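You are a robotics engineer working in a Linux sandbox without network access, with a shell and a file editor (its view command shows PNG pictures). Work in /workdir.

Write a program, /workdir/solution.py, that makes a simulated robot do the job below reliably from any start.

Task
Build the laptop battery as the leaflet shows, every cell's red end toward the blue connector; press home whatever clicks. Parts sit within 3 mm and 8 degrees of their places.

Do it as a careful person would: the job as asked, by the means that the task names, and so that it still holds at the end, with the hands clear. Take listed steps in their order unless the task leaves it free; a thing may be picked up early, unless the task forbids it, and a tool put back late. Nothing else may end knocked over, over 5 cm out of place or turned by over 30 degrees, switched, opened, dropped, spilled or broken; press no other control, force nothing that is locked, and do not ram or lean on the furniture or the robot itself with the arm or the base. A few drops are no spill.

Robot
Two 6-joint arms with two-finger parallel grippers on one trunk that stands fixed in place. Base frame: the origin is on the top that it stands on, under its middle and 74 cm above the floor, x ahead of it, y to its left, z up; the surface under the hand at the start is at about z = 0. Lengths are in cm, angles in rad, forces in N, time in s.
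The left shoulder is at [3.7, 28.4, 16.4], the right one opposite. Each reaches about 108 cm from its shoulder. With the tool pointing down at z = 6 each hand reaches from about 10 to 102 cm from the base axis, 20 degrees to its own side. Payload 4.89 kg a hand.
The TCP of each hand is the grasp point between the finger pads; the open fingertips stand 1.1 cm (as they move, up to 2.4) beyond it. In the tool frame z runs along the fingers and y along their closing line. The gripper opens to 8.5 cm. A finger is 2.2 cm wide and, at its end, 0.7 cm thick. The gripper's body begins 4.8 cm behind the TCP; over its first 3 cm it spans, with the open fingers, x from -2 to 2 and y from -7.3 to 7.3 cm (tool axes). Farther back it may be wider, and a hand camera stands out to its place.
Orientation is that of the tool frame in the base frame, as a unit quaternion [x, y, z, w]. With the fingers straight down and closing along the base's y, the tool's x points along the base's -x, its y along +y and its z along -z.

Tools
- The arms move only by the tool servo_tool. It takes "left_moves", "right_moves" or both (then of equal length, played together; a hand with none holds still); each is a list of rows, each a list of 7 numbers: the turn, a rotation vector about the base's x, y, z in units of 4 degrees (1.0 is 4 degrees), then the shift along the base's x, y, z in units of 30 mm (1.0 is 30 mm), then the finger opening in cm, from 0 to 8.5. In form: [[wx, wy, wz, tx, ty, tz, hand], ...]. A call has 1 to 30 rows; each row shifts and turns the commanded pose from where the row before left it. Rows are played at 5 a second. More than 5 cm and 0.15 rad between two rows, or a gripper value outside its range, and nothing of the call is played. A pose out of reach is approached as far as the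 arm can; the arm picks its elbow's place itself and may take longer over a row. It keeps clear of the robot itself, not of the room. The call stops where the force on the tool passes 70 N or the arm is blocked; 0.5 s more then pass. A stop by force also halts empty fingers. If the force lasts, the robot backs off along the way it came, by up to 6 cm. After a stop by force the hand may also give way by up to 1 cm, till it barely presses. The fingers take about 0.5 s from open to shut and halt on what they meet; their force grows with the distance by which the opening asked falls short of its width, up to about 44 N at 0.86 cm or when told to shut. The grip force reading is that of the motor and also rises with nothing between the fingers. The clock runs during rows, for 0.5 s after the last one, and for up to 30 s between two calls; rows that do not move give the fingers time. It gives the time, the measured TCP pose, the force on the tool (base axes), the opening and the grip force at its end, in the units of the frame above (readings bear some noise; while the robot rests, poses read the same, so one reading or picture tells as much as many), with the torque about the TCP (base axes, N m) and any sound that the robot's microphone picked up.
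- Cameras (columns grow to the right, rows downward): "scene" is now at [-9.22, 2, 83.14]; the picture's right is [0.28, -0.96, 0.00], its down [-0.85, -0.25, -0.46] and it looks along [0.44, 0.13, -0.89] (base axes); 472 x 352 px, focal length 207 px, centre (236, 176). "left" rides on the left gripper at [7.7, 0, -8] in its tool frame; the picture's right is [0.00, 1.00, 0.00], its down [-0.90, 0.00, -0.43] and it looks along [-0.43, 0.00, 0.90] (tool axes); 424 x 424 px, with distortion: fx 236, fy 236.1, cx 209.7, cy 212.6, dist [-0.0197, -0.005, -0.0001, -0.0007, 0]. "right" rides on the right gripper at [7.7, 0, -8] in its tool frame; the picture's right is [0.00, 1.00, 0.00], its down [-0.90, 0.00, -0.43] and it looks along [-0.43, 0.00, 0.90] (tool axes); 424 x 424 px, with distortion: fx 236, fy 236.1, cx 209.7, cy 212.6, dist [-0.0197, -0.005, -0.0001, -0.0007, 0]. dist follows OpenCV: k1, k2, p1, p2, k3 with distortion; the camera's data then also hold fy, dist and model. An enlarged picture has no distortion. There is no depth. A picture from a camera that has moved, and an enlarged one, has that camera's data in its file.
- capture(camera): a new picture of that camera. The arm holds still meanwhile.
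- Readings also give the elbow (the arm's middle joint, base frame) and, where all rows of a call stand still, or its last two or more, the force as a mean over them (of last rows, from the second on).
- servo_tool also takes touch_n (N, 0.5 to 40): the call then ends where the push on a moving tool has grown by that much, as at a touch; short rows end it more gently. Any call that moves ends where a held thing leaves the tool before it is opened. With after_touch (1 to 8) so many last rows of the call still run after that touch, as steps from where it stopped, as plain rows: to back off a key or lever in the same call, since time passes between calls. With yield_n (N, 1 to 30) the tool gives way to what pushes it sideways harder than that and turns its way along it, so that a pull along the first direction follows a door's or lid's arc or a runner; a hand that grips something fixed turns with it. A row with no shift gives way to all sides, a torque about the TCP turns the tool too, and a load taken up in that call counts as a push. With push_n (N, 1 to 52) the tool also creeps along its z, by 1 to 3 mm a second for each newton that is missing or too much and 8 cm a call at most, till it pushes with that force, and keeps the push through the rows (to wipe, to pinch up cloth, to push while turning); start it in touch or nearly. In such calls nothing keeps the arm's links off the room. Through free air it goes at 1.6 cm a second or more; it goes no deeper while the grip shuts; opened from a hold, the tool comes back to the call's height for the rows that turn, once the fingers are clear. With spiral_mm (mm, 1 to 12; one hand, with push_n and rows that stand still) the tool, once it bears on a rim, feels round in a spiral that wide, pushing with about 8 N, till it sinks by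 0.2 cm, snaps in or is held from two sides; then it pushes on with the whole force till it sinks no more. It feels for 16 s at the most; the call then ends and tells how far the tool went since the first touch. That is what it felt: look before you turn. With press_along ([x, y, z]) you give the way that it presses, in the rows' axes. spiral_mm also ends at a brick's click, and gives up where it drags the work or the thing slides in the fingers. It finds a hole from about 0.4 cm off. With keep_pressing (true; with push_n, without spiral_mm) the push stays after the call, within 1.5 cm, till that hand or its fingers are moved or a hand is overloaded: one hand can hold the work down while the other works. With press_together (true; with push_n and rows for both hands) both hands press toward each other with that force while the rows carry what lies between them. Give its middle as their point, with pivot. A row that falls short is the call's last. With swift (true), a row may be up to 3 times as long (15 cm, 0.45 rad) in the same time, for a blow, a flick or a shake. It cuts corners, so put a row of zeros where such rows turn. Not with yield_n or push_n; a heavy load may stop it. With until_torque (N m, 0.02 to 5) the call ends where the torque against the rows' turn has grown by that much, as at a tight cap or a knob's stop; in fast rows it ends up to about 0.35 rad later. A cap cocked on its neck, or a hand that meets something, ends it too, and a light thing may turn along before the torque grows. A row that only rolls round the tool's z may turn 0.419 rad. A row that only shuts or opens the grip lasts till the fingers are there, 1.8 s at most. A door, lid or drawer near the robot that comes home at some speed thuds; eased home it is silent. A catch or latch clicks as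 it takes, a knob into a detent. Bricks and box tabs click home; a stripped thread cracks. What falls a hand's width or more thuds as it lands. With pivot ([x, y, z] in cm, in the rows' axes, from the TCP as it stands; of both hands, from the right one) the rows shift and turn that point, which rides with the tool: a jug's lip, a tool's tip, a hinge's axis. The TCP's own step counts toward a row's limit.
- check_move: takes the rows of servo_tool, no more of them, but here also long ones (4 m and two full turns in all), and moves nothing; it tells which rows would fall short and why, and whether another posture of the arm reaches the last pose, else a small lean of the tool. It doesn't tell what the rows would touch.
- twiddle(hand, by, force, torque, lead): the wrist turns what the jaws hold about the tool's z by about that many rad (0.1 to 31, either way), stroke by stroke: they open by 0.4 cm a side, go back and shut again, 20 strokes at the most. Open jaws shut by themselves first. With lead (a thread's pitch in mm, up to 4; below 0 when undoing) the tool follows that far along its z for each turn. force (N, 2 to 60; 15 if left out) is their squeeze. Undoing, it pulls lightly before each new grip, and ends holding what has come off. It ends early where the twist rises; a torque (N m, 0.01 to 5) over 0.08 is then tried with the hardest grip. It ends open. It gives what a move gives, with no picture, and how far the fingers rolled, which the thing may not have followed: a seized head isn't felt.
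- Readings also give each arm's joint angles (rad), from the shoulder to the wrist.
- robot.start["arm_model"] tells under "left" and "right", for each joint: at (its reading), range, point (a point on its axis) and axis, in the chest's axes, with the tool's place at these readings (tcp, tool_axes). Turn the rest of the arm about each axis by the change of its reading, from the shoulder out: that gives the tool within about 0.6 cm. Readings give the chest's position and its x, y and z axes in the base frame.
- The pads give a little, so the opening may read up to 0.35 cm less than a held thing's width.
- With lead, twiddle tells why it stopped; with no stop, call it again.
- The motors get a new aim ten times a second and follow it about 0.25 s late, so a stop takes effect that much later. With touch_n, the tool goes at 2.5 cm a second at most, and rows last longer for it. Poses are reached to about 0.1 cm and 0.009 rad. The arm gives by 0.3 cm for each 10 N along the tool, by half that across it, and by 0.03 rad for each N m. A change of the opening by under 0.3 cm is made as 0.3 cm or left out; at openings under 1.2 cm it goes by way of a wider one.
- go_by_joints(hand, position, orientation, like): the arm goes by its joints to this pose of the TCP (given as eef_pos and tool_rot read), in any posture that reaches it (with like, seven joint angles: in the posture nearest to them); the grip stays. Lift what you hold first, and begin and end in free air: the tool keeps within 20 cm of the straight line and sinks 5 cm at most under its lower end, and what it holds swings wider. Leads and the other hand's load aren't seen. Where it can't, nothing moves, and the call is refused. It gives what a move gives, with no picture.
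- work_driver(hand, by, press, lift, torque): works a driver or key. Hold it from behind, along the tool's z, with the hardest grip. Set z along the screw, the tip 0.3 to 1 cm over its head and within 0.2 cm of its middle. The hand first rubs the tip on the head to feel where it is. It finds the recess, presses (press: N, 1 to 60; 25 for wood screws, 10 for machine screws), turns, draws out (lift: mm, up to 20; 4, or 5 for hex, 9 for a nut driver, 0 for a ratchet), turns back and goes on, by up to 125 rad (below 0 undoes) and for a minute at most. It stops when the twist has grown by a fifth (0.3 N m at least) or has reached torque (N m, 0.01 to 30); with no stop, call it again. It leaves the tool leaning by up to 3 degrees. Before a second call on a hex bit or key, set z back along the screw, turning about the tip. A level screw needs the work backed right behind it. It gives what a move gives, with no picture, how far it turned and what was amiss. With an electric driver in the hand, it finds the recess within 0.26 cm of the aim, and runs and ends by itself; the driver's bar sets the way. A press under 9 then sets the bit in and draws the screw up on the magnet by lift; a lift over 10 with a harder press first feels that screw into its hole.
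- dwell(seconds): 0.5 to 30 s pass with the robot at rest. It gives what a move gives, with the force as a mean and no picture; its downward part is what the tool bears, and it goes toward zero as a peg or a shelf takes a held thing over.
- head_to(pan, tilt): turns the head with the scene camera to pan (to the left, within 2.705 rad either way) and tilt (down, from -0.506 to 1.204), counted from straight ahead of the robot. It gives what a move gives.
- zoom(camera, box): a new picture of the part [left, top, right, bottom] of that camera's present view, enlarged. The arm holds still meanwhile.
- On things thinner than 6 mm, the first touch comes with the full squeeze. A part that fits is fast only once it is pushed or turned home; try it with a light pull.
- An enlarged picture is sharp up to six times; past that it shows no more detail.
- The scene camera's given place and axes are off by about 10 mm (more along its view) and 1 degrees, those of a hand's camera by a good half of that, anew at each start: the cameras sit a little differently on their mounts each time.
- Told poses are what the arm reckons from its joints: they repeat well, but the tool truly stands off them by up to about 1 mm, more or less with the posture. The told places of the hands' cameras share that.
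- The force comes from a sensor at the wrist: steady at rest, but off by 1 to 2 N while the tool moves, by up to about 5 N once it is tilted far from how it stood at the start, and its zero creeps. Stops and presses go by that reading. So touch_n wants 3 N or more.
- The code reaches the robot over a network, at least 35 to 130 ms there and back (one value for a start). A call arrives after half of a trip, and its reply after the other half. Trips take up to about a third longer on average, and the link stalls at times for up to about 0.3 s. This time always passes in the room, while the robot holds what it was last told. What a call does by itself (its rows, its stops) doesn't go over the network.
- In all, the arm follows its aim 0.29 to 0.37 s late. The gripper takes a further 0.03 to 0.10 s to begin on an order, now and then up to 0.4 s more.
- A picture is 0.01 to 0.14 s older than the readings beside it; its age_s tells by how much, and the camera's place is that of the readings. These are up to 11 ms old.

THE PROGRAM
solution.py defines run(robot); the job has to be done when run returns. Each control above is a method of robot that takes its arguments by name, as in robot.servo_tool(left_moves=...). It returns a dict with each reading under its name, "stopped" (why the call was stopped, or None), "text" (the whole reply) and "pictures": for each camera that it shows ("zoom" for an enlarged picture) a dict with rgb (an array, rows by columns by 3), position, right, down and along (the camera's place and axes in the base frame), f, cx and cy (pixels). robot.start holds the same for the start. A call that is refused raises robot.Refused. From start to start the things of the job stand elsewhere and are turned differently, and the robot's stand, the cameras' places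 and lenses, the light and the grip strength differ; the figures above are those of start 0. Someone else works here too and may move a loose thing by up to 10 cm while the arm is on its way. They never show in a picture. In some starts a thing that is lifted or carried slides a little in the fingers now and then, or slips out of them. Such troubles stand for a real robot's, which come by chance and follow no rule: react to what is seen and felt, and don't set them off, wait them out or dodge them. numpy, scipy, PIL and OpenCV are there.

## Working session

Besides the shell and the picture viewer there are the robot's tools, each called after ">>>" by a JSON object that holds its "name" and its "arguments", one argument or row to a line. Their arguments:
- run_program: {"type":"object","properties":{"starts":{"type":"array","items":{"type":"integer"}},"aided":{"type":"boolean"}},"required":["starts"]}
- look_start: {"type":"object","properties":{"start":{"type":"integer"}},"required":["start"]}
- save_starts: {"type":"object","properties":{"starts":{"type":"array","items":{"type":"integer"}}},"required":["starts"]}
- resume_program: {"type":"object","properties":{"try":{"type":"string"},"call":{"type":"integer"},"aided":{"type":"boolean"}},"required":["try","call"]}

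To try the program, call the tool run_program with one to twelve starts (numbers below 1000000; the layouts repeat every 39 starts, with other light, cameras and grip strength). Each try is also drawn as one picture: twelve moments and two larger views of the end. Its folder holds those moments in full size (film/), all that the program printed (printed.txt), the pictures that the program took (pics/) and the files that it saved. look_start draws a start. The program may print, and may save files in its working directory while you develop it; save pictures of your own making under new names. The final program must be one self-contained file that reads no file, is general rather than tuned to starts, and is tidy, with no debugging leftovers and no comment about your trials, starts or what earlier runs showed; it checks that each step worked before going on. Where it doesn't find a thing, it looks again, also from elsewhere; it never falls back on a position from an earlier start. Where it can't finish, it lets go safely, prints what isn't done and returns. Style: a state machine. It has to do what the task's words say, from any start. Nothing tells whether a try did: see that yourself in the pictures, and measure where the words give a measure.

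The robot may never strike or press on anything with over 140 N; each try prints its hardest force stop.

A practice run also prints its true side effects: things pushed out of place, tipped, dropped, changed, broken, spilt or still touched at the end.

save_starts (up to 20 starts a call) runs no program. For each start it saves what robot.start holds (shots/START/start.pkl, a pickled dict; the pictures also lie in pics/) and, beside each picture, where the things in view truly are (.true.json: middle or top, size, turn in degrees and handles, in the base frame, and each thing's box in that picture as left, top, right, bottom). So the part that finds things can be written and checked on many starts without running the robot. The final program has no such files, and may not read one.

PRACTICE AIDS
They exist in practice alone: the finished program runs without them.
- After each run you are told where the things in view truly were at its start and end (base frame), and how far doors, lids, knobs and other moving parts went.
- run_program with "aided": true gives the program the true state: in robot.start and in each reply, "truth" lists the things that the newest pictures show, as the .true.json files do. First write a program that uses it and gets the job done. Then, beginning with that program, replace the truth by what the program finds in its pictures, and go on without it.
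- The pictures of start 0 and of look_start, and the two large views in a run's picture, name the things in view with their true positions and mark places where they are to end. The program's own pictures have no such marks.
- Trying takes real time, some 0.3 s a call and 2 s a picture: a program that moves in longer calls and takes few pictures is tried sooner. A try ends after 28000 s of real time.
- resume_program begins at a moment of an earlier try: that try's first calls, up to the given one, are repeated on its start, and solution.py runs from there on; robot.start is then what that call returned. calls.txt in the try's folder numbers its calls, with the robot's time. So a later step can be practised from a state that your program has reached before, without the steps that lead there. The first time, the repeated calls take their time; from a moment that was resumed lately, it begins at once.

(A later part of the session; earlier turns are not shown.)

```bash
cd /workdir && cat src/e_parts.py
```

```text
# ---------------------------------------------------------------- the parts
# A part's own axes are the shell's axes once it is in its place.

class Grip:
    """A way to hold a part: the hand's pose in the part's frame, and what the hold is good for."""

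    def __init__(self, part_pose, hand, width, purpose, cost, landing=None):
        self.part_pose, self.hand, self.width, self.purpose, self.cost = part_pose, hand, width, purpose, cost
        self.landing = landing
        self.opening = None

    @property
    def tool(self):
        return self.part_pose @ self.hand


def hand_at(pad_end, approach, closing, width):
    """The hand whose fingertips have their middle at pad_end."""
    return Pose(pad_end - fingertip(width) * approach, np.column_stack([np.cross(closing, approach), closing, approach]))


def lowest_axis(pose):
    """The own axis of a pose, with its sign, that points most nearly down."""
    index = np.argmax(np.abs(pose.R[2]))
    return -np.sign(pose.R[2, index]) * np.eye(3)[index]


def laid_flat(pose):
    """The pose turned the least so that one of its own axes points straight down."""
    down = pose.R @ lowest_axis(pose)
    return pose.turned(turn(np.cross(down, -UP) + 1e-9, angle_between(down, -UP)), pose.p)


class Kind:
    """What all parts of one kind have in common."""

    name, size, tint = "", None, ""
    closing = (Y,)          # own axes along which the fingers may close to put it in
    depth = 0.6             # how far the fingertips reach below its top
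    leans = (0, 12, -12)    # how the hand may lean about the closing line for that
    slacks = (1.1, 0.6)     # how much wider than the part the fingers open to reach for it
    release = 0.5           # and to let go of it in the shell
    twins = (0, 180)        # turns about its z after which it looks the same
    entry = 1.3             # height over its seat at which it can first meet something
    caught = 0.45           # if it stops higher than this over its seat, it has missed its place
    nudge = 4               # force with which it is felt in
    snaps = False           # whether it has to be pressed home
    press_points = (0,)     # where along its x the fingertips press or feel its top
    field = 8.0             # span of a close picture
    free = vec(0.6, 0.6, 0.5, 6, 6, 10)

    def outlines(self, view, pose):
        """Convex pieces of the model: own points, the tint that sets it off, and whether it has more or less of it."""
        return [(corners(self.size), self.tint, 1)]

    def solid(self, pose):
        return Solid(pose, self.size)

    def points(self):
        return skin(*[(-s / 2, s / 2) for s in self.size], 0.8)

    def extent(self, direction):
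        """How far the part reaches from its middle in one of its own directions."""
        return np.abs(direction) @ self.size / 2

    def measure(self, pose, views, reach=0.6):
        return fit(self, pose, views, self.free, reach=reach)

    def sides(self, pose):
        """The ways, as azimuths, from which it is looked at besides from above."""
        return (180,)

    def recognise(self, pose, views, bench):
        """Its pose near the given one, and how well the views bear that out."""
        return bench.lay(self, views, *self.measure(pose, views, 0.9))

    def upright(self, pose):
        return pose.R[2, 2] > 0.9

    def holds(self, pose, closing, depth, leans, shifts, purpose, cost):
        """Grips from above, closing along an own axis."""
        down = lowest_axis(pose)
        width = 2 * self.extent(closing)
        for sign in (1, -1):
            for lean in leans:
                approach = turn(closing, lean) @ down
                for shift in shifts:
                    rise = PAD_HALF * abs(np.sin(np.radians(lean)))
                    pad_end = down * (depth - rise - self.extent(down)) + shift * np.cross(closing, down)
                    yield Grip(pose, hand_at(pad_end, approach, sign * closing, width), width, purpose,
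                               cost + abs(lean) / 12 + abs(shift))

    def grips(self, pose, place):
        if self.upright(pose):
            for rank, closing in enumerate(self.closing):
                yield from self.holds(pose, closing, place.depth or self.depth, self.leans, (0,), "fit", 2 * rank)
        yield from self.moving_grips(pose)

    def moving_grips(self, pose):
        down = lowest_axis(pose)
        height = 2 * self.extent(down)
        for closing in np.eye(3):
            if abs(closing @ down) < 0.5 and 2 * self.extent(closing) < 7.5:
                yield from self.holds(pose, closing, min(1.1, height - 0.12), (0, 15, -15, 30, -30), (0, 0.6, -0.6), "move", 10)


class Plate(Kind):
    name, size, tint = "contact plate", vec(0.12, 4.6, 1.8), "bright"
    slacks, entry, press_points = (1.0, 0.6), 1.2, ()
    DOMES = 1.1

    def domes(self, side):
        return [np.vstack([ring((side * x, y, 0), r, Y, UP, 16) for x, r in ((0.06, 0.44), (0.125, 0.22))])
                for y in (-self.DOMES, self.DOMES)]

    def outlines(self, view, pose):
        facing = unit(pose.local(view.camera.p))
        pieces = [(corners(self.size * (1, 1, 0), (0, 0, 0.9)), "bright", 1)] if self.upright(pose) and facing[2] > 0.3 else []
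        if abs(facing[0]) > 0.22:
            pieces += [(dome, "gold", 1) for dome in self.domes(np.sign(facing[0]))] + [(corners(self.size), "bright", 0)]
        return pieces

    def solid(self, pose):
        return Solid(pose, (0.3, 4.6, 1.8))

    def extent(self, direction):
        return max(super().extent(direction), 0.125)

    def dome_pairs(self, view, z, slack):
        domes = [middle for middle, area, _ in view.blobs(view.tint("gold") > 0.3, z) if 0.08 < area < 1.0]
        return [(a, b) for i, a in enumerate(domes) for b in domes[:i] if abs(np.linalg.norm(a - b) - 2 * self.DOMES) < slack]

    def spot(self, view, bench):
        for a, b in self.dome_pairs(view, bench.top + 0.9, 0.3):
            along, toward = unit(a - b), view.camera.p - a
            yield Pose((a + b) / 2, axes(toward - (toward @ along) * along, UP))

    def sides(self, pose):
        front = bearing(pose.R[:, 0] + pose.R[:, 2] * (0 if self.upright(pose) else 1e-3))
        return front - 35, front + 35

    def recognise(self, pose, views, bench):
        pairs = [min(self.dome_pairs(view, pose.p[2], 0.6), key=lambda pair: np.linalg.norm(sum(pair) / 2 - pose.p), default=None)
                 for view in views[-2:]]
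        if None in pairs or len(views) < 3:
            return pose, 0.0
        first, second = (np.array(sorted(pair, key=lambda dome: dome @ pose.R[:, 1])) for pair in pairs)
        domes, gaps = triangulate(views[-2], views[-2].project(first), views[-1], views[-1].project(second))
        if gaps.max() > 0.3 or np.linalg.norm(domes.mean(axis=0) - pose.p) > 2:
            return pose, 0.0
        along = unit(domes[1] - domes[0])
        results = []
        for tip in range(-75, 91, 15):
            start = Pose(domes.mean(axis=0), axes(np.cross(along, UP), UP - along[2] * along) @ turn(Y, tip))
            start = start.shifted(-0.09 * np.sign(start.local(views[-1].camera.p)[0]) * start.R[:, 0])
            if start.p[2] - self.extent(start.R[2]) > bench.ground(start.p) - 0.35:
                results.append(fit(self, start, views, vec(0.1, 0.1, 0.1, 2, 8, 2), start.R, 0.2))
        found, support = max(results, key=lambda result: result[1], default=(pose, 0.0))
        if found.R[2, 2] < 0:
            found = found @ Pose((0, 0, 0), turn(X, 180))
        if found.local(views[-1].camera.p)[0] < 0:
            found = found @ flat_pose((0, 0, 0), 180)
        return bench.lay(self, views, found, support)

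    def moving_grips(self, pose):
        return []


class Cell(Kind):
    name, size, tint = "cell", vec(6.5, 1.8, 1.8), "cell"
    depth, leans, twins, entry, caught, field = 1.2, (0, 10, -10), (0,), 2.1, 1.3, 10.0
    free = vec(0.8, 0.8, 0.6, 8, 8, 12)

    def outlines(self, view, pose):
        def tube(*xs):
            return np.vstack([ring((x, 0, 0), 0.89, Y, UP) for x in xs])
        return [(tube(-3.25, 3.16), "cell", 1), (tube(2.2, 3.16), "red", 1)]

    def solid(self, pose):
        return Solid(pose, self.size, cylinder=True)

    def extent(self, direction):
        return 3.25 * abs(direction[0]) + 0.9 * np.hypot(*direction[1:])

    def measure(self, pose, views, reach=0.6):
        pose, support = fit(self, pose, views, self.free, reach=reach)
        x = pose.R[:, 0]
        return Pose(pose.p, axes(x, UP - x[2] * x)), support

    def spot(self, view, bench):
        for band, area, _ in view.blobs(view.tint("red") > 0.5, bench.top + 0.9):
            if 0.7 < area < 7:
                band = bench.settle(view, band, 0.9)
                body = np.array([(-x, y, 0) for x in np.linspace(1, 5.6, 10) for y in (-0.6, 0, 0.6)])
                green = [view.sample(view.tint("green"), view.project(flat_pose(band, yaw)(body))).mean() for yaw in range(0, 360, 4)]
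                if max(green) > 0.6:
                    yield flat_pose(band, 4 * np.argmax(green)) @ Pose((-2.7, 0, 0))

    def grips(self, pose, place):
        for roll in (0, 15, -15, 28, -28):
            rolled = pose @ Pose((0, 0, 0), turn(X, roll))
            cost = abs(roll) / 12
            yield from self.holds(rolled, Y, place.depth or self.depth, self.leans, (0, 0.4, -0.4), "fit", cost)
            yield from self.holds(rolled, Y, 1.35, (0, 20, -20, 32, -32, 42, -42), (0, 1.4, -1.4), "move", 10 + cost)
        yield from self.holds(pose, X, 1.3, (0, 20, -20), (0,), "move", 16)


class Block(Kind):
    """A small box that goes in with its marked face up, and may have to be rolled over for that."""

    mark = ""
    field, slacks, nudge, snaps = 6.0, (0.9, 0.5), 10, True
    free = vec(0.5, 0.5, 0.6, 15, 15, 15)
    FACES = (np.eye(3), turn(X, 90), turn(Y, 90))
    ROLL = 78

    def spot(self, view, bench):
        mask = cv2.morphologyEx((view.tint(self.tint) > 0.4).astype(np.uint8), cv2.MORPH_OPEN, np.ones((3, 3))) > 0
        for middle, area, outline in view.blobs(mask, bench.top + min(self.size) / 2):
            _, length, width, heading = rectangle(outline)
            if 0.2 < area / np.prod(np.sort(self.size)[1:]) < 2.6 and width > 0.75 * min(self.size) and length < 1.7 * np.linalg.norm(self.size):
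                yield flat_pose(bench.settle(view, middle, min(self.size) / 2), heading)

    def outlines(self, view, pose):
        return [(bevelled(self.size, 0.06), self.tint, 1)]

    def sides(self, pose):
        return 140, 220

    def recognise(self, pose, views, bench):
        masks, middles = [], []
        for view in views:
            mask = cv2.morphologyEx((view.tint(self.tint) > 0.5).astype(np.uint8), cv2.MORPH_CLOSE, np.ones((9, 9))) > 0
            blobs = [b for b in view.blobs(mask, pose.p[2]) if b[1] > 0.4 * np.prod(np.sort(self.size)[:2])]
            if not blobs:
                return pose, 0.0
            outline = view.project(min(blobs, key=lambda b: np.linalg.norm(b[0] - pose.p))[2]).astype(np.float32)
            moments = cv2.moments(outline)
            masks.append(outline)
            middles.append(vec(moments["m10"], moments["m01"])[None] / max(moments["m00"], 1e-6))
        middle = np.mean([triangulate(views[i - 1], middles[i - 1], views[i], middles[i])[0][0] for i in range(len(views))], axis=0)
        if not np.linalg.norm(middle - pose.p) < 3:
            return pose, 0.0

        def overlap(guess):
            total = 0
            for view, mask in zip(views, masks):
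                hull = cv2.convexHull(view.project(guess(bevelled(self.size, 0.06))).astype(np.float32))
                both = cv2.intersectConvexConvex(hull, mask)[0]
                total += both / (cv2.contourArea(hull) + cv2.contourArea(mask) - both)
            return total

        results = []
        for face in self.FACES:
            for tip in [np.eye(3)] + [turn(axis, sign * 25) for axis in (X, Y) for sign in (1, -1)]:
                guess = max((Pose(middle, turn(UP, yaw) @ tip @ face) for yaw in range(0, 360, 10)), key=overlap)
                results.append((overlap(guess), tip[2, 2] == 1, guess))
        results.sort(key=lambda result: -result[0])
        fits = [bench.lay(self, views, *self.measure(guess, views, 0.3)) for rank, (_, flat, guess) in enumerate(results) if rank < 3 or flat]
        found, support = max(fits, key=lambda result: result[1] + 0.1 * (laid_flat(result[0]).degrees_from(result[0]) < 1))
        return self.orient(found, views) or found, support

    def marking(self, view, pose):
        """The share of its top face that shows the mark; None if that face is not in plain view."""
        face = pose([(x, y, self.size[2] / 2) for x in np.linspace(-0.42, 0.42, 15) * self.size[0]
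                     for y in np.linspace(-0.42, 0.42, 25) * self.size[1]])
        pixels = view.project(face)
        if unit(view.camera.p - pose.p) @ pose.R[:, 2] < 0.25 or not view.inside(pixels).all():
            return None
        own = view.sample(view.tint(self.tint), pixels) > 0.5
        marked = self.marked(view, pixels) & ~own
        return marked.mean() if own.mean() > 0.3 and (own | marked).mean() > 0.7 else None

    def orient(self, pose, views):
        """The pose with its z out of the marked face; None if neither end face shows."""
        sides = (pose, pose @ Pose((0, 0, 0), turn(X, 180)))
        shares = [max((s for s in (self.marking(view, side) for view in views) if s is not None), default=None) for side in sides]
        if shares[0] is None and shares[1] is None:
            return None
        return sides[int(np.argmax([0.04 if share is None else share for share in shares]))]

    def grips(self, pose, place):
        yield from super().grips(pose, place)
        down = lowest_axis(pose)
        if down[2] > 0.5:
            side = np.eye(3)[np.argmin(self.size[:2])]
            aims = (side, -side)
        else:
            aims = () if self.upright(pose) else (-UP,)
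        for aim in aims:
            closing = np.cross(down, aim)
            width = 2 * self.extent(closing)
            landing = turn(closing, self.ROLL) @ down
            for rank, lean in enumerate((35, 43, 28)):
                approach = turn(closing, lean) @ down
                pad = np.cross(approach, closing) * PAD_HALF
                lowest = (self.extent(down) - 0.12 - abs(pad @ down), self.extent(landing) - abs(pad @ landing), 0)
                pad_end = np.linalg.solve(np.array([down, landing, closing]), lowest)
                for sign in (1, -1):
                    yield Grip(pose, hand_at(pad_end, approach, sign * closing, width), width, "roll", 3 + rank, landing)


class Fuse(Block):
    name, size, tint = "thermal fuse", vec(1.2, 0.7, 1.4), "gold"
    depth, leans, entry, caught = 0.5, (0,), 0.9, 0.28

    def marked(self, view, pixels):
        return view.sample(view.saturation, pixels) < 0.4


class Connector(Block):
    name, size, tint = "connector", vec(1.2, 2.4, 2.2), "blue"
    depth, leans, entry, caught = 0.6, (0,), 1.1, 0.28

    def marked(self, view, pixels):
        return view.sample(view.rgb[..., 0] - 0.9 * view.rgb[..., 2], pixels) > 0


class Circuit(Kind):
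    name, size, tint = "protection board", vec(12.0, 0.3, 1.9), "green"
    depth, leans, slacks, release, entry, caught, field = 0.45, (0,), (1.0,), 0.36, 1.6, 0.75, 15.0
    free = vec(0.8, 0.8, 0.3, 8, 8, 6)

    def sides(self, pose):
        return (bearing(-pose.R[:, 1] * np.sign(pose.R[0, 1])),)

    def spot(self, view, bench):
        for _, _, outline in view.blobs(view.tint("green") > 0.4, bench.top + 0.95):
            middle, length, width, heading = rectangle(outline)
            if 11 < length < 14 and width < 2.6:
                ahead = bearing(bench.board.R[:, 0])
                yield flat_pose(middle, ahead + wrap(heading - ahead, 180))


class Clamp(Kind):
    name, size, tint = "cell clamp", vec(1.6, 3.4, 0.4), "bright"
    closing, depth, leans, release, entry, caught, field = (X,), 0.3, (0,), 0.6, 0.7, 0.28, 6.0
    nudge, snaps = 8, True
    free = vec(0.6, 0.6, 0.5, 2, 2, 10)

    def outlines(self, view, pose):
        return [(corners(self.size), "bright", 1), (ring((0, 0, 0.2), 0.16, X, Y, 12), "bright", -1)]

    def spot(self, view, bench):
        pale = (view.against_ground(bench.top) > 1.22) & (view.saturation < 0.25)
        for _, area, outline in view.blobs(pale, bench.top + 1.1):
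            middle, length, width, heading = rectangle(outline)
            if 2.9 < length < 4.2 and 1.2 < width < 2.2 and area > 0.75 * length * width:
                yield flat_pose(middle - 0.1 * UP, wrap(heading, 180) - 90)


class Cover(Kind):
    name, size, tint = "upper shell", vec(24.18, 5.6, 1.7), "dark"
    depth, leans, slacks, release, twins, entry, caught, field = 1.1, (0,), (1.4, 0.8), 1.0, (0,), 1.9, 0.5, 29.0
    nudge, snaps, press_points = 8, True, (0, -8, 8)
    free = vec(0.8, 0.8, 0.2, 1, 1, 4)
    LABEL_SIZE, LABEL_MIDDLE = vec(14.5, 4.03, 0), vec(-1.8, 0, 0.85)

    def outlines(self, view, pose):
        return [(corners(self.size), "dark", 1), (corners(self.LABEL_SIZE, self.LABEL_MIDDLE), "dark", -1)]

    def spot(self, view, bench):
        dark = view.value < 0.38 * np.percentile(view.value, 85)
        light = cv2.morphologyEx((~dark).astype(np.uint8), cv2.MORPH_OPEN, np.ones((2, 2))) > 0
        for _, _, outline in view.blobs(light, bench.top + 1.7):
            middle, length, width, heading = rectangle(outline)
            if abs(length - self.LABEL_SIZE[0]) < 1.5 and abs(width - self.LABEL_SIZE[1]) < 0.8:
                poses = [flat_pose(middle, heading + flip) @ Pose(-self.LABEL_MIDDLE) for flip in (0, 180)]
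                long_end = [(x, y, 0.85) for x in (9.2, 9.8) for y in (-2, -1, 0, 1, 2)]
                yield min(poses, key=lambda pose: view.sample(view.value, view.project(pose(long_end))).mean())

    def moving_grips(self, pose):
        return self.holds(pose, Y, self.depth, (0, 15, -15), (0, 3, -3), "move", 10)


class Base(Kind):
    name, size = "lower shell", SHELL_SIZE

    def outlines(self, view, pose):
        return [(corners(self.size, (0, 0, 0.5)), "dark", 1)]


PLATE, CELL, FUSE, CONNECTOR, CIRCUIT, CLAMP, COVER, BASE = (
    Plate(), Cell(), Fuse(), Connector(), Circuit(), Clamp(), Cover(), Base())
LOOSE_KINDS = (PLATE, CELL, FUSE, CONNECTOR, CIRCUIT, CLAMP, COVER)


class Place:
    """One place in the shell that a part is to take."""

    def __init__(self, kind, middle, drop=0.0, depth=None):
        self.kind, self.seat = kind, Pose(middle)
        self.drop = drop        # how far over its seat the fingers have to let go, for want of room
        self.depth = depth
        self.filled, self.tries = False, 0

    def __str__(self):
        return "%s at (%.1f, %.1f) cm from the shell's middle" % (self.kind.name, *self.seat.p[:2])


def leaflet_steps():
    return ([Place(PLATE, (slot, MIDDLE_RIB, 1.1), depth=0.38 if slot == SLOTS[0] else None) for slot in SLOTS]
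            + [Place(CELL, (bay, ROWS[0], 1.1), drop=0.42) for bay in BAYS]
            + [Place(CELL, (bay, ROWS[1], 1.1), drop=1.0) for bay in BAYS]
            + [Place(FUSE, (10.855, -1.595, 1.4)), Place(CONNECTOR, (10.845, 0.605, 1.5))]
            + [Place(CIRCUIT, (BAYS[1], 2.305, 1.15))]
            + [Place(CLAMP, (peg, MIDDLE_RIB, 2.23)) for peg in PEGS]
            + [Place(COVER, (0, 0, 1.85))])


class Part:
    """A loose part that has been seen."""

    def __init__(self, kind, pose):
        self.kind, self.pose, self.failures = kind, pose, 0
```

```bash
cd /workdir && cat src/f_bench.py
```

```text
# ---------------------------------------------------------------- what is known of the bench

class Bench:
    """The job board with all that stands on it and round it."""

    # The holders that stand on the job board, as (middle, size) in the shell's frame.
    HOLDERS = ([((u, -6.5, 0.4), (1.3, 1.0, 0.8)) for u in (17.5, 21.3, 25.1, 28.9)]
               + [((u, -8.0, 0.4), (0.9, 1.6, 0.8)) for u in (-3.6, 3.6)]
               + [((u, 1.7, 0.4), (1.0, 2.0, 0.8)) for u in (18.0, 23.2, 28.4)])
    # Flat stretches of the board where a part can be put down, in the same frame.
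    CLEARINGS = ([(u, v) for u in (21, 25, 17.5, 29) for v in (8, 10.5)] + [(u, v) for u in (-19, -24, -29) for v in (9, 11)]
                 + [(u, -10.8) for u in (10, -10, 0, 20)] + [(u, 9.5) for u in (0, 7, -7)])

    def __init__(self, shell):
        self.board = self.shell = shell
        self.places = leaflet_steps()
        self.parts, self.clutter = [], []
        self.leaflet = leaflet_pose(shell((2, 15.5, -1)), bearing(shell.R[:, 0]))
        self.leaflet_width = 64

    @property
    def top(self):
        return self.board.p[2]

    def over_board(self, p):
        return np.all(np.abs(self.board.local(p) - BOARD_MIDDLE)[:2] < BOARD_SIZE[:2] / 2)

    def over_shell(self, p, margin=0.0):
        return np.all(np.abs(self.shell.local(p))[:2] < SHELL_SIZE[:2] / 2 + margin)

    def ground(self, p):
        return self.top - (0 if self.over_board(p) else BOARD_SIZE[2])

    def lay(self, kind, views, pose, support):
        """The pose made to rest flat on the board, the table or a holder, if the views bear that out as well."""
        flat = laid_flat(pose)
        if flat.degrees_from(pose) < 13 and not self.over_shell(pose.p):
            for ground in (self.top, self.top - BOARD_SIZE[2], self.top + 0.8)[:3 if kind is CLAMP else 2]:
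                rise = ground + kind.extent(lowest_axis(pose)) - pose.p[2]
                if abs(rise) < 0.35:
                    resting, backing = fit(kind, flat.raised(rise), views, LEVEL, reach=0.3)
                    if backing > support - 0.15:
                        return resting, backing
        return pose, support

    def wanted(self, kind):
        """How many parts of a kind are still to be found."""
        return sum(place.kind is kind and not place.filled for place in self.places) - sum(part.kind is kind for part in self.parts)

    def settle(self, view, point, height):
        """The spot along the line of sight to point that lies height over the board, or over the table."""
        pixel = view.project(point)
        spot = view.at_height(pixel, self.top + height)
        return spot if self.over_board(spot) else view.at_height(pixel, self.top - BOARD_SIZE[2] + height)

    def leaflet_solids(self):
        sheet = vec(self.leaflet_width, LEAFLET_SIZE[1], 3)
        stand = flat_pose(self.leaflet.p, bearing(self.leaflet.R[:, 0]))
        return [Solid(self.leaflet @ Pose((0, sheet[1] / 2, -1.5)), sheet),
                Solid(stand @ Pose((0, 10.5, 0)), (self.leaflet_width, 20, 1))]

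    def hidden(self, eye, point):
        """Whether the leaflet stands between an eye and a point."""
        return self.leaflet_solids()[0].distance(np.linspace(eye, point, 60)).min() < 0

    def solids(self, without=None, shell=True, loose=True):
        solids = [Solid(self.board @ Pose((0, 0, -6)), (300, 300, 10)), Solid(self.board @ Pose(BOARD_MIDDLE), BOARD_SIZE)]
        solids += self.leaflet_solids() + self.clutter
        solids += [Solid(self.board @ Pose(middle), size) for middle, size in self.HOLDERS]
        if shell:
            solids.append(Solid(self.shell.raised(0.6), (SHELL_SIZE[0], SHELL_SIZE[1], 1.2)))
            solids.append(Solid(self.board.raised(0.25), (SHELL_SIZE[0] + 1.8, SHELL_SIZE[1] + 1.8, 0.5)))
            solids += [Solid(self.shell @ Pose((peg, MIDDLE_RIB, 1.2)), (0.6, 0.4, 2.5)) for peg in PEGS]
            solids += [place.kind.solid(self.shell @ place.seat) for place in self.places if place.filled]
        if loose:
            solids += [part.kind.solid(part.pose) for part in self.parts if part is not without]
        return solids

    def accounted_for(self, kind, pose):
        """Whether something seen at pose is a thing that is known already."""
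        for place in self.places:
            if place.filled and (place.kind is kind or kind is CELL and place.kind is CIRCUIT):
                if place.kind.solid(self.shell @ place.seat).distance(pose.p)[0] < 0.3:
                    return True
        if kind is FUSE and any(part.kind in (PLATE, CONNECTOR) and part.kind.solid(part.pose).distance(pose.p)[0] < 0.6 for part in self.parts):
            return True
        return (any(part.kind is kind and part.pose.cm_from(pose) < 1.4 for part in self.parts)
                or any(solid.distance(pose.p)[0] < -0.5 for solid in self.clutter))

    def take_in(self, view):
        """Adds the loose parts and the cloth that a picture shows."""
        for _, area, outline in view.blobs(view.tint("orange") > 0.5, self.top + 1):
            middle, length, width, heading = rectangle(outline)
            if area > 25 and width > 3:
                self.clutter.append(Solid(flat_pose(middle, heading), (length + 1, width + 1, 9)))
        for kind in LOOSE_KINDS:
            if all(place.filled for place in self.places if place.kind is kind):
                continue
            for pose in kind.spot(view, self):
                if self.hidden(view.camera.p, pose.p) or not view.inside(view.project(pose.p), 8):
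                    continue
                if kind in (CELL, COVER, CIRCUIT):
                    pose, support = kind.measure(pose, [view], 0.9)
                    if support < 0.35:
                        continue
                if not self.accounted_for(kind, pose):
                    self.parts.append(Part(kind, pose))
```

```bash
cd /workdir && cat src/g_task.py
```

```text
# ---------------------------------------------------------------- the job

def viewpoint(target, distance, zenith, azimuth, off):
    """The hand whose camera sees target from that way, off degrees from the line of the fingers."""
    rotation = turn(UP, azimuth + 180) @ turn(Y, off - zenith) @ DOWN
    sight = rotation @ vec(-np.sin(np.radians(off)), 0, np.cos(np.radians(off)))
    return Pose(target - distance * sight - rotation @ CAMERA.p, rotation)


class Assembly:
    """The state machine.  Each state is a method that returns the name of the next state."""

    TRIES = 12
    HOVER = 3.5
    CALIBRATION_VIEWS = ((90, 36, 24, 18, 0), (90, -8, 19, 12, 0), (0, 4, 22, 12, -8), (0, 2, 32, 12, 0), (0, 4, 22, 12, 8),
                         (-90, -8, 19, 12, 0), (-90, 36, 24, 18, 0))
    NUDGES = ((0, 0), (0, 1), (0, -1), (1, 0), (-1, 0), (0, 2), (0, -2), (1, 1), (-1, -1), (1, -1), (-1, 1))

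    def __init__(self, robot):
        self.left, self.right = Arm(robot, "left"), Arm(robot, "right")
        self.bases = [Solid(Pose(arm.base * (1, 1, 0), turn(Y, 90)), (44, 16, 16), cylinder=True) for arm in (self.left, self.right)]
        self.bench = None
        self.arm = self.place = self.part = self.grip = self.held = None
        self.views = []
        self.sighted_by = self.lost = None
        self.setbacks = 0

    def run(self):
        state = "survey"
        while state != "end":
            try:
                state = getattr(self, state)()
            except Trouble as trouble:
                print("%s: %s" % (state, trouble))
                self.setbacks += 1
                if state == "leave":
                    break
                state = "recover" if self.setbacks < 60 else "leave"
        self.report()

    def report(self):
        missing = [str(place) for place in (self.bench.places if self.bench else leaflet_steps()) if not place.filled]
        print("Not done: " + "; ".join(missing) if missing else "The battery is built.")

    # getting about

    def other(self, arm):
        return self.right if arm is self.left else self.left

    def post(self, arm, middle):
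        """Where a hand waits, with a view of its half of the bench."""
        return Pose((36, middle + (27 if arm is self.left else -35), 42), turn(Y, 8) @ DOWN)

    def station(self, arm, name):
        if arm.station != name:
            goal = self.post(arm, self.bench.board.p[1]) if name == "post" else arm.posed(vec(25, 14 * arm.side, 62), -UP, 0)
            if name == "overhead":
                self.station(arm, "post")
            self.go(arm, goal, opening=OPEN)
            arm.station = name

    def make_way(self, arm, target):
        """Puts the other arm where it leaves room for this one to work at target."""
        other = self.other(arm)
        crossing = other.side * (target[1] - self.bench.board.p[1]) > 14
        if (other.station == "overhead") != crossing and arm.station is None or arm.station == "overhead":
            self.station(arm, "post")
        self.station(other, "overhead" if crossing else "post")

    def load(self):
        return None if self.held is None else self.held(self.part.kind.points())

    def go(self, arm, goal, opening=None):
        stops = arm.route(goal, self.bench.solids(), opening, self.load() if arm is self.arm else None)
        if stops is None:
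            raise Trouble("no free way for the %s arm" % arm.name)
        arm.move(*stops, opening=opening)

    def look(self, arm, target, distance=19, zenith=6, azimuth=180, leeway=180, opening=None):
        """Brings the camera to where it sees target from about that way; False if it can't get there."""
        options = [(abs(swing) / 45 + (far - 1) * 5 + abs(off - zenith) / 10 + abs(steeper) / 8,
                    viewpoint(target, distance * far, zenith + steeper, azimuth + swing, off))
                   for far in (1, 1.4) for swing in range(-150, 181, 30) if abs(swing) <= leeway
                   for steeper in (0, 14) for off in (6, 22)]
        solids, asked = self.bench.solids(), 0
        opening = arm.opening if opening is None else opening
        for _, goal in sorted(options, key=lambda option: option[0]):
            if asked < 12 and arm.clearance(goal, opening, solids + self.bases) > 1.2 and not self.bench.hidden(goal(CAMERA.p), target):
                asked += 1
                stops = arm.route(goal, solids, opening, self.load())
                if stops:
                    arm.move(*stops, opening=opening)
                    return True
        return False

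    def sight_shell(self, arm, over=0.0):
        """Measures from above where the shell lies now; it can slide a little between its brackets."""
        bench = self.bench
        self.make_way(arm, bench.shell.p)
        if not self.look(arm, bench.shell((np.clip(over, -3, 3), 0, 1)), 22, 4, bearing(-bench.board.R[:, 1]), 30):
            raise Trouble("no view of the shell")
        views = [arm.snap(bench.shell((u, 0, 1)), 12) for u in (-8, 8)]
        bench.board = bench.board.raised(arm.board_height - bench.top)
        start = bench.shell.raised(bench.top - bench.shell.p[2])
        shell, support = fit(BASE, start, views, vec(0.3, 0.3, 0.001, 0.001, 0.001, 1), reach=0.45)
        if support < 0.3:
            raise Trouble("the shell is not where it was")
        bench.shell, self.sighted_by = shell, arm

    # states: getting to know the bench

    def survey(self):
        """Finds the lower shell by the red plus signs on its floor."""
        for middle in (10, -5, 25):
            for arm in (self.left, self.right):
                arm.move(arm.aim.raised(max(0, 38 - arm.aim.p[2])), self.post(arm, middle))
            for arm, view in [(arm, arm.snap()) for arm in (self.left, self.right)]:
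                dark = [m for m, area, _ in view.blobs(view.value < 0.4 * np.percentile(view.value, 85), 1.8) if 50 < area < 400 and 12 < m[0] < 58]
                for spot in sorted(dark, key=lambda m: m[0]):
                    shell = find_crosses(arm.snap(spot, 31), 1.0 + FLOOR)[0]
                    if shell is not None:
                        self.bench = Bench(shell)
                        return "calibrate"
        print("The lower shell is nowhere to be seen.")
        return "leave"

    def calibrate(self):
        """Finds how each camera sits on its hand, from the plus signs seen from several ways."""
        bench = self.bench
        near = bearing(-bench.shell.R[:, 1])
        for arm in (self.left, self.right):
            if arm.calibrated:
                continue
            self.make_way(arm, bench.shell.p)
            target, sightings = bench.shell(CROSSES.mean(axis=0) - X), []
            for swing, zenith, distance, off, aside in self.CALIBRATION_VIEWS:
                goal = viewpoint(target + aside * bench.shell.R[:, 0], distance, zenith, near + swing, off)
                solids = bench.solids()
                stops = arm.clearance(goal, OPEN, solids) > 0.8 and arm.route(goal, solids)
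                if stops:
                    arm.move(*stops)
                    view = arm.snap(target, 22)
                    sightings.append((view, find_crosses(view, bench.top + FLOOR, bench.shell)[1]))
            if sum(len(crosses) >= 4 for _, crosses in sightings) < 4:
                raise Trouble("too few views of the plus signs")
            shell, error = solve_mount(arm, sightings, bench.shell)
            if error > 0.06:
                arm.mount = Pose((0, 0, 0))
                raise Trouble("the views of the plus signs disagree")
            bench.board = bench.shell = shell
            arm.board_height, arm.calibrated = shell.p[2], True
        return "take_stock"

    def take_stock(self):
        """Finds the leaflet, which the arms must not touch, and the loose parts."""
        bench, arm = self.bench, self.right
        self.make_way(arm, bench.shell.p)
        views = []
        for u in (-8, 7):
            self.go(arm, Pose(bench.board((u, 1, 27)), turn(UP, bearing(bench.board.R[:, 1])) @ turn(Y, -8) @ DOWN), OPEN)
            views.append(arm.snap())
        leaflet = find_leaflet(*views, leaflet_pose(bench.board((2, 17, -1)), bearing(bench.board.R[:, 0])))
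        if leaflet is not None:
            bench.leaflet, bench.leaflet_width = leaflet, LEAFLET_SIZE[0] + 1
        bench.take_in(arm.snap(bench.board((23, -3, 1)), 19))
        for arm in (self.right, self.left):
            self.station(arm, "post")
        for arm in (self.right, self.left):
            for u in (10, 37):
                bench.take_in(arm.snap(bench.board((-arm.side * u, 3, 0)), 44))
        return "choose"

    def search(self):
        """Looks over the bench, stretch by stretch, till all parts of the wanted kind have shown."""
        bench, kind = self.bench, self.place.kind
        stretches = [(u, v) for u in (0, 22, -22, 44, -44) for v in (-6, 14)]
        if self.lost is not None:
            lost = bench.board.local(self.lost)[:2]
            stretches = [lost] + sorted(stretches, key=lambda stretch: np.linalg.norm(stretch - lost))
        self.lost = None
        for zenith, swing in ((8, 0), (28, 60), (28, -60)):
            for u, v in stretches:
                target = bench.board((u, v, 0))
                arm = self.left if u < -13 else self.right
                self.make_way(arm, target)
                if self.look(arm, target, 32, zenith, 180 + swing, opening=OPEN):
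                    bench.take_in(arm.snap(target, 28))
                if bench.wanted(kind) <= 0:
                    return "choose"
        print("A %s is nowhere to be found." % kind.name)
        return "leave"

    # states: one part

    def choose(self):
        """Takes the leaflet's next open place and a part for it."""
        bench = self.bench
        self.place = next((place for place in bench.places if not place.filled), None)
        if self.place is None:
            return "leave"
        self.place.tries += 1
        if self.place.tries > self.TRIES:
            print("The %s could not be put in." % self.place)
            return "leave"
        if bench.wanted(self.place.kind) > 0:
            return "search"
        parts = [part for part in bench.parts if part.kind is self.place.kind]
        self.part = min(parts, key=lambda part: (not bench.over_shell(part.pose.p), part.failures, part.pose.cm_from(bench.shell)))
        return "examine"

    def examine(self):
        """Measures the part from close by and chooses the hand and the grip."""
        bench, part = self.bench, self.part
        on_left = part.pose.p[1] - bench.board.p[1] > (-14 if part.kind is CELL else 14)
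        for arm in (self.left, self.right) if on_left else (self.right, self.left):
            self.arm = arm
            if np.linalg.norm((part.pose.p - arm.base)[:2]) > 92:
                continue
            if self.sighted_by is not arm:
                self.sight_shell(arm)
            self.make_way(arm, part.pose.p)
            if not self.look_closely():
                continue
            if part not in bench.parts:
                return "choose"
            if self.plan_grip():
                return "pick"
        part.failures += 1
        neighbours = [p for p in bench.parts if p is not part and p.kind is not PLATE and p.kind.solid(p.pose).distance(part.pose.p)[0] < 4]
        if part.failures > 1 and neighbours and part.kind is self.place.kind:
            self.part = min(neighbours, key=lambda p: (p.failures, p.pose.cm_from(part.pose)))
            return "examine"
        return "choose"

    def look_closely(self):
        """Updates the part and its neighbours, or strikes it off if it isn't there; False if there is no view."""
        arm, bench, part, kind = self.arm, self.bench, self.part, self.part.kind
        distance, self.views = max(19, kind.field * 0.85), []
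        for zenith, azimuth, leeway in [(6, 180, 180)] + [(35, side, 60) for side in kind.sides(part.pose)]:
            if not self.look(arm, part.pose.p, distance, zenith, azimuth, leeway):
                return False
            self.views.append(arm.snap(part.pose.p, kind.field + 2))
        pose, support = kind.recognise(part.pose, self.views, bench)
        if support < 0.45:
            print("The %s is not where it was." % kind.name)
            bench.parts.remove(part)
            self.lost = part.pose.p
            return True
        part.pose = self.find_mark(pose) if isinstance(kind, Block) else pose
        for other in bench.parts:
            if other is not part and other.kind in (CELL, COVER) and other.kind.solid(other.pose).distance(pose.p)[0] < 4:
                moved, support = other.kind.measure(other.pose, self.views)
                if support > 0.5:
                    other.pose = moved
        return True

    def find_mark(self, pose):
        """The pose of the fuse or the connector with its z out of the marked face, for which it looks at the ends."""
        arm, kind = self.arm, self.part.kind
        for sign in sorted((1, -1), key=lambda s: s * pose.R[0, 2]):
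            if kind.orient(pose, self.views) is None and self.look(arm, pose.p, 19, 38, bearing(sign * pose.R[:, 2]), 30):
                self.views.append(arm.snap(pose.p, kind.field))
        return kind.orient(pose, self.views) or pose

    def approach(self, tool):
        """The way out from a grip: up, within the plane of the pads."""
        closing = tool.R[:, 1]
        return unit(UP - closing[2] * closing)

    def seat_for(self, held):
        """Of the seat's poses that look alike, the one that the hand reaches best with the part held so; or None."""
        arm, solids = self.arm, self.bench.solids(self.part, shell=False)
        seats = [self.bench.shell @ self.place.seat @ flat_pose((0, 0, 0), twin) for twin in self.place.kind.twins]
        seats = [seat for seat in seats if arm.clearance((seat @ held.inverse()).raised(0.3), arm.opening, solids[:4]) > 0.2]
        return min(seats, key=lambda seat: abs(arm.roll(seat @ held.inverse())), default=None)

    def plan_grip(self):
        """Chooses the best grip that has room and is in reach; False if there is none."""
        arm, part, kind = self.arm, self.part, self.part.kind
        solids = self.bench.solids(part) + self.bases
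        ground, things = solids[:2], solids[2:]
        wanted = kind is self.place.kind
        grips = list(kind.grips(part.pose, self.place) if wanted else kind.moving_grips(part.pose))
        for grip in grips:
            grip.cost += abs(arm.roll(grip.tool)) / 120
        options = []
        for grip in sorted(grips, key=lambda g: g.cost):
            if len(options) > 16 or grip.purpose == "fit" and self.seat_for(grip.hand.inverse()) is None:
                continue
            if arm.clearance(grip.tool, grip.width, ground) < 0.05:
                continue
            for slack in kind.slacks:
                room = min(arm.clearance(grip.tool.shifted(self.approach(grip.tool) * rise), min(OPEN, grip.width + slack), things) for rise in (0, 1, self.HOVER))
                if room > 0.08:
                    grip.opening = min(OPEN, grip.width + slack)
                    options.append((grip.cost + 3 * max(0, 0.5 - room) + kind.slacks[0] - slack, grip))
                    break
        options.sort(key=lambda option: option[0])
        for _, grip in options[min(part.failures, len(options) // 2):]:
            hover = grip.tool.shifted(self.approach(grip.tool) * self.HOVER)
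            self.stops = arm.route(hover, self.bench.solids(), grip.opening, then=[grip.tool, grip.tool.raised(self.HOVER)])
            if self.stops:
                self.grip = grip
                return True
        return False

    def pick(self):
        """Looks once more from just above the part, takes it and lifts it."""
        arm, part, grip, kind = self.arm, self.part, self.grip, self.part.kind
        arm.move(*self.stops, opening=grip.opening)
        pose, support = fit(kind, part.pose, [arm.snap(part.pose.p, kind.field)], vec(0.15, 0.15, 0.01, 0.1, 0.1, 3), reach=0.35)
        if support < 0.3 or pose.cm_from(part.pose) > 0.25:
            print("The %s has moved." % kind.name)
            return "choose"
        grip.part_pose, part.pose = pose @ part.pose.inverse() @ grip.part_pose, pose
        way = self.approach(grip.tool)
        arm.move(grip.tool.shifted(way * 2.2), step=1.0)
        if arm.feel(grip.tool, 5, step=0.25, fast_for=1.0) and arm.pose.cm_from(grip.tool) > 0.2:
            part.failures += 1
            raise Trouble("the fingers met something on the way to the %s" % kind.name)
        gripped_from = arm.pose
        width = arm.grip(0)
        if not max(0.06, grip.width - 0.35) < width < grip.width + 0.35:
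            part.failures += 1
            raise Trouble("the fingers missed the %s" % kind.name)
        held = grip.hand.inverse()
        self.held = Pose(gripped_from.local(grip.part_pose.p) * (1, 0, 1), held.R)
        self.bench.parts.remove(part)
        if arm.feel(arm.aim.raised(1.2), 18, step=0.3):
            raise Trouble("the %s is caught" % kind.name)
        arm.move(arm.aim.raised(self.HOVER - 1.2), step=1.0)
        return "insert" if grip.purpose == "fit" else "set_aside"

    def check_hold(self):
        """Measures where the part sits in the fingers now, since it may have slid."""
        arm, kind = self.arm, self.part.kind
        if arm.width < max(0.06, self.grip.width - 0.4):
            raise Dropped("the fingers are empty")
        expected = arm.pose @ self.held
        self.views = [arm.snap(expected.p, max(kind.field, 9))]
        near = fit(kind, expected, self.views, vec(0.1, 0.03, 0.06, 0.5, 3, 0.5), arm.pose.R, 0.25)
        far = fit(kind, expected, self.views, vec(0.6, 0.03, 0.6, 0.5, 15, 0.5), arm.pose.R, 0.8)
        pose, support = far if far[1] > near[1] + 0.15 else near
        if support > 0.4:
            self.held = arm.pose.inverse() @ pose

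    def set_aside(self):
        """Puts the part down on a clear stretch of the board, rolled over if the grip is for that."""
        arm, bench, part, kind, grip = self.arm, self.bench, self.part, self.part.kind, self.grip
        down = lowest_axis(grip.part_pose) if grip.landing is None else grip.landing
        along = X if kind is CELL or abs(down[0]) < 0.1 and kind.size[0] > kind.size[1] else Y if abs(down[1]) < 0.1 else X
        resting = axes(along, -down).T
        solids = bench.solids() + self.bases
        options = []
        for u, v in Bench.CLEARINGS:
            for yaw in range(0, 360, 45):
                pose = bench.board @ Pose((u, v, kind.extent(down)), turn(UP, yaw) @ resting)
                tool, body = pose @ self.held.inverse(), pose(kind.points())
                if arm.side * (pose.p[1] - bench.board.p[1]) < -14 or not all(map(bench.over_board, pose(corners(kind.size + 1)))):
                    continue
                room = min(solid.distance(body).min() for solid in solids[2:])
                squareness = abs(pose.R[:, 0] @ bench.board.R[:, 1]) if kind is CELL else abs(pose.R @ along @ bench.board.R[:, 0])
                cost = pose.cm_from(arm.pose) / 25 + abs(arm.roll(tool)) / 90 + 2 * squareness - min(room, 4)
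                if room > 0.8:
                    options.append((cost, pose, tool))
        for _, pose, tool in sorted(options, key=lambda option: option[0])[:60]:
            if arm.clearance(tool, grip.opening, solids[2:]) > 0.6 and arm.clearance(tool.raised(0.3), grip.width, solids[:2]) > 0.1:
                stops = arm.route(tool.raised(self.HOVER), solids[:-2], grip.width, self.load(), then=[tool])
                if stops:
                    break
        else:
            raise Trouble("no room to put the %s down" % kind.name)
        arm.move(*stops)
        arm.feel(tool.raised(-0.4), 4, fast_for=self.HOVER - 0.7)
        arm.move(arm.aim.raised(0.08))
        part.pose = arm.pose @ self.held
        self.let_go(grip.opening, self.approach(arm.aim))
        return "examine" if kind is self.place.kind else "choose"

    def let_go(self, opening, way=UP):
        arm = self.arm
        arm.grip(opening)
        self.held = None
        self.bench.parts.append(self.part)
        arm.move(arm.aim.shifted(way * 1.0), step=0.35)
        arm.move(arm.aim.shifted(way * self.HOVER), step=1.5)

    def insert(self):
        """Carries the part to its place and lowers it in by feel."""
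        arm, bench, place, kind = self.arm, self.bench, self.place, self.place.kind
        snaps = arm.snaps
        for _ in range(3):
            if self.sighted_by is not arm:
                self.sight_shell(arm, place.seat.p[0])
            seat = self.seat_for(self.held)
            self.go(arm, (seat @ self.held.inverse()).raised(kind.entry + 2))
            self.check_hold()
            self.sighted_by = None
            if self.feel_in(seat):
                break
            arm.move(arm.aim.raised(2), step=1.0)
        else:
            raise Trouble("the %s does not go in" % kind.name)
        self.part.pose, self.home = seat, arm.snaps > snaps
        self.let_go(self.grip.width + kind.release)
        self.views = [arm.snap(seat.p, kind.field)]
        return "press"

    def feel_in(self, seat):
        """Lowers the part at and round its seat till it sinks in; False if it never does."""
        arm, place, kind = self.arm, self.place, self.place.kind
        for du, dv in self.NUDGES:
            snaps = arm.snaps
            goal = (seat @ self.held.inverse()).shifted(self.bench.shell.R @ vec(du, dv, 0) * 0.12)
            arm.move(goal.raised(kind.entry + 0.3), step=0.7)
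            touched = arm.feel(goal.raised(place.drop or -0.1 - 0.04 * kind.nudge), kind.nudge)
            if arm.snaps > snaps or (arm.pose @ self.held).p[2] - seat.p[2] < kind.caught:
                if touched:
                    arm.play([arm.aim.raised(0.03)])
                return True
            arm.move(arm.aim.raised(0.5), step=0.7)
        return False

    def press(self):
        """Feels with shut fingers how high the part stands, and presses it till it snaps home if it is made to."""
        arm, kind = self.arm, self.place.kind
        top = self.part.pose @ Pose((0, 0, kind.size[2] / 2))
        self.standing = 0.0
        for x in kind.press_points:
            tips = Pose(top((x, 0, 0)) + UP * fingertip(0), axes(arm.aim.R[:, 0], -UP))
            arm.move(tips.raised(2.5), opening=0)
            snaps = arm.snaps
            arm.feel(tips.raised(-0.6), 5, fast_for=1.7)
            if kind.snaps and not self.home and arm.pose.p[2] - tips.p[2] < kind.caught + 0.15:
                self.home = arm.snaps > snaps or arm.push(52)
                arm.move(tips.raised(0.8), step=0.5)
                arm.feel(tips.raised(-0.6), 5)
            self.standing = max(self.standing, arm.pose.p[2] - tips.p[2])
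            arm.move(tips.raised(2.5), step=1.0)
        arm.move(arm.aim.raised(2), opening=4)
        return "check"

    def check(self):
        """Looks whether the part sits in its place."""
        arm, bench, place, part, kind = self.arm, self.bench, self.place, self.part, self.place.kind
        twin = bench.shell.inverse() @ part.pose
        self.sight_shell(arm, place.seat.p[0])
        seat = bench.shell @ twin
        self.views.append(arm.snap(seat.p, kind.field))
        part.pose, support = fit(kind, seat, self.views, vec(0.3, 0.3, 0.05, 1, 10 if kind is PLATE else 1, 4), seat.R, 0.4)
        print("   JUDGE", kind.name, "sup %.2f" % support, "off", seat.local(part.pose.p), "deg %.1f" % seat.degrees_from(part.pose), "standing %.2f" % self.standing, "home", self.home)
        place.filled = True
        bench.parts.remove(part)
        return "choose"

    # states: trouble and the end

    def recover(self):
        """Frees the hands, so that the job can be taken up again from what is seen."""
        for arm in (self.left, self.right):
            arm.aim = arm.pose
            if arm.pose.p[2] < TRAVEL_HEIGHT:
                arm.grip(min(OPEN, max(arm.opening, arm.width + 0.6)))
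                arm.move(arm.aim.raised(TRAVEL_HEIGHT - arm.pose.p[2]), step=1.0)
        if self.held is not None:
            self.lost, self.held = (self.arm.pose @ self.held).p, None
        self.sighted_by = None
        if self.bench is None:
            return "survey"
        return "choose" if self.bench.parts or self.place else "calibrate"

    def leave(self):
        """Takes both hands clear of the work."""
        if self.bench is not None:
            for arm in sorted((self.left, self.right), key=lambda arm: arm.station == "overhead"):
                self.station(arm, "post")
        return "end"


def run(robot):
    Assembly(robot).run()
```

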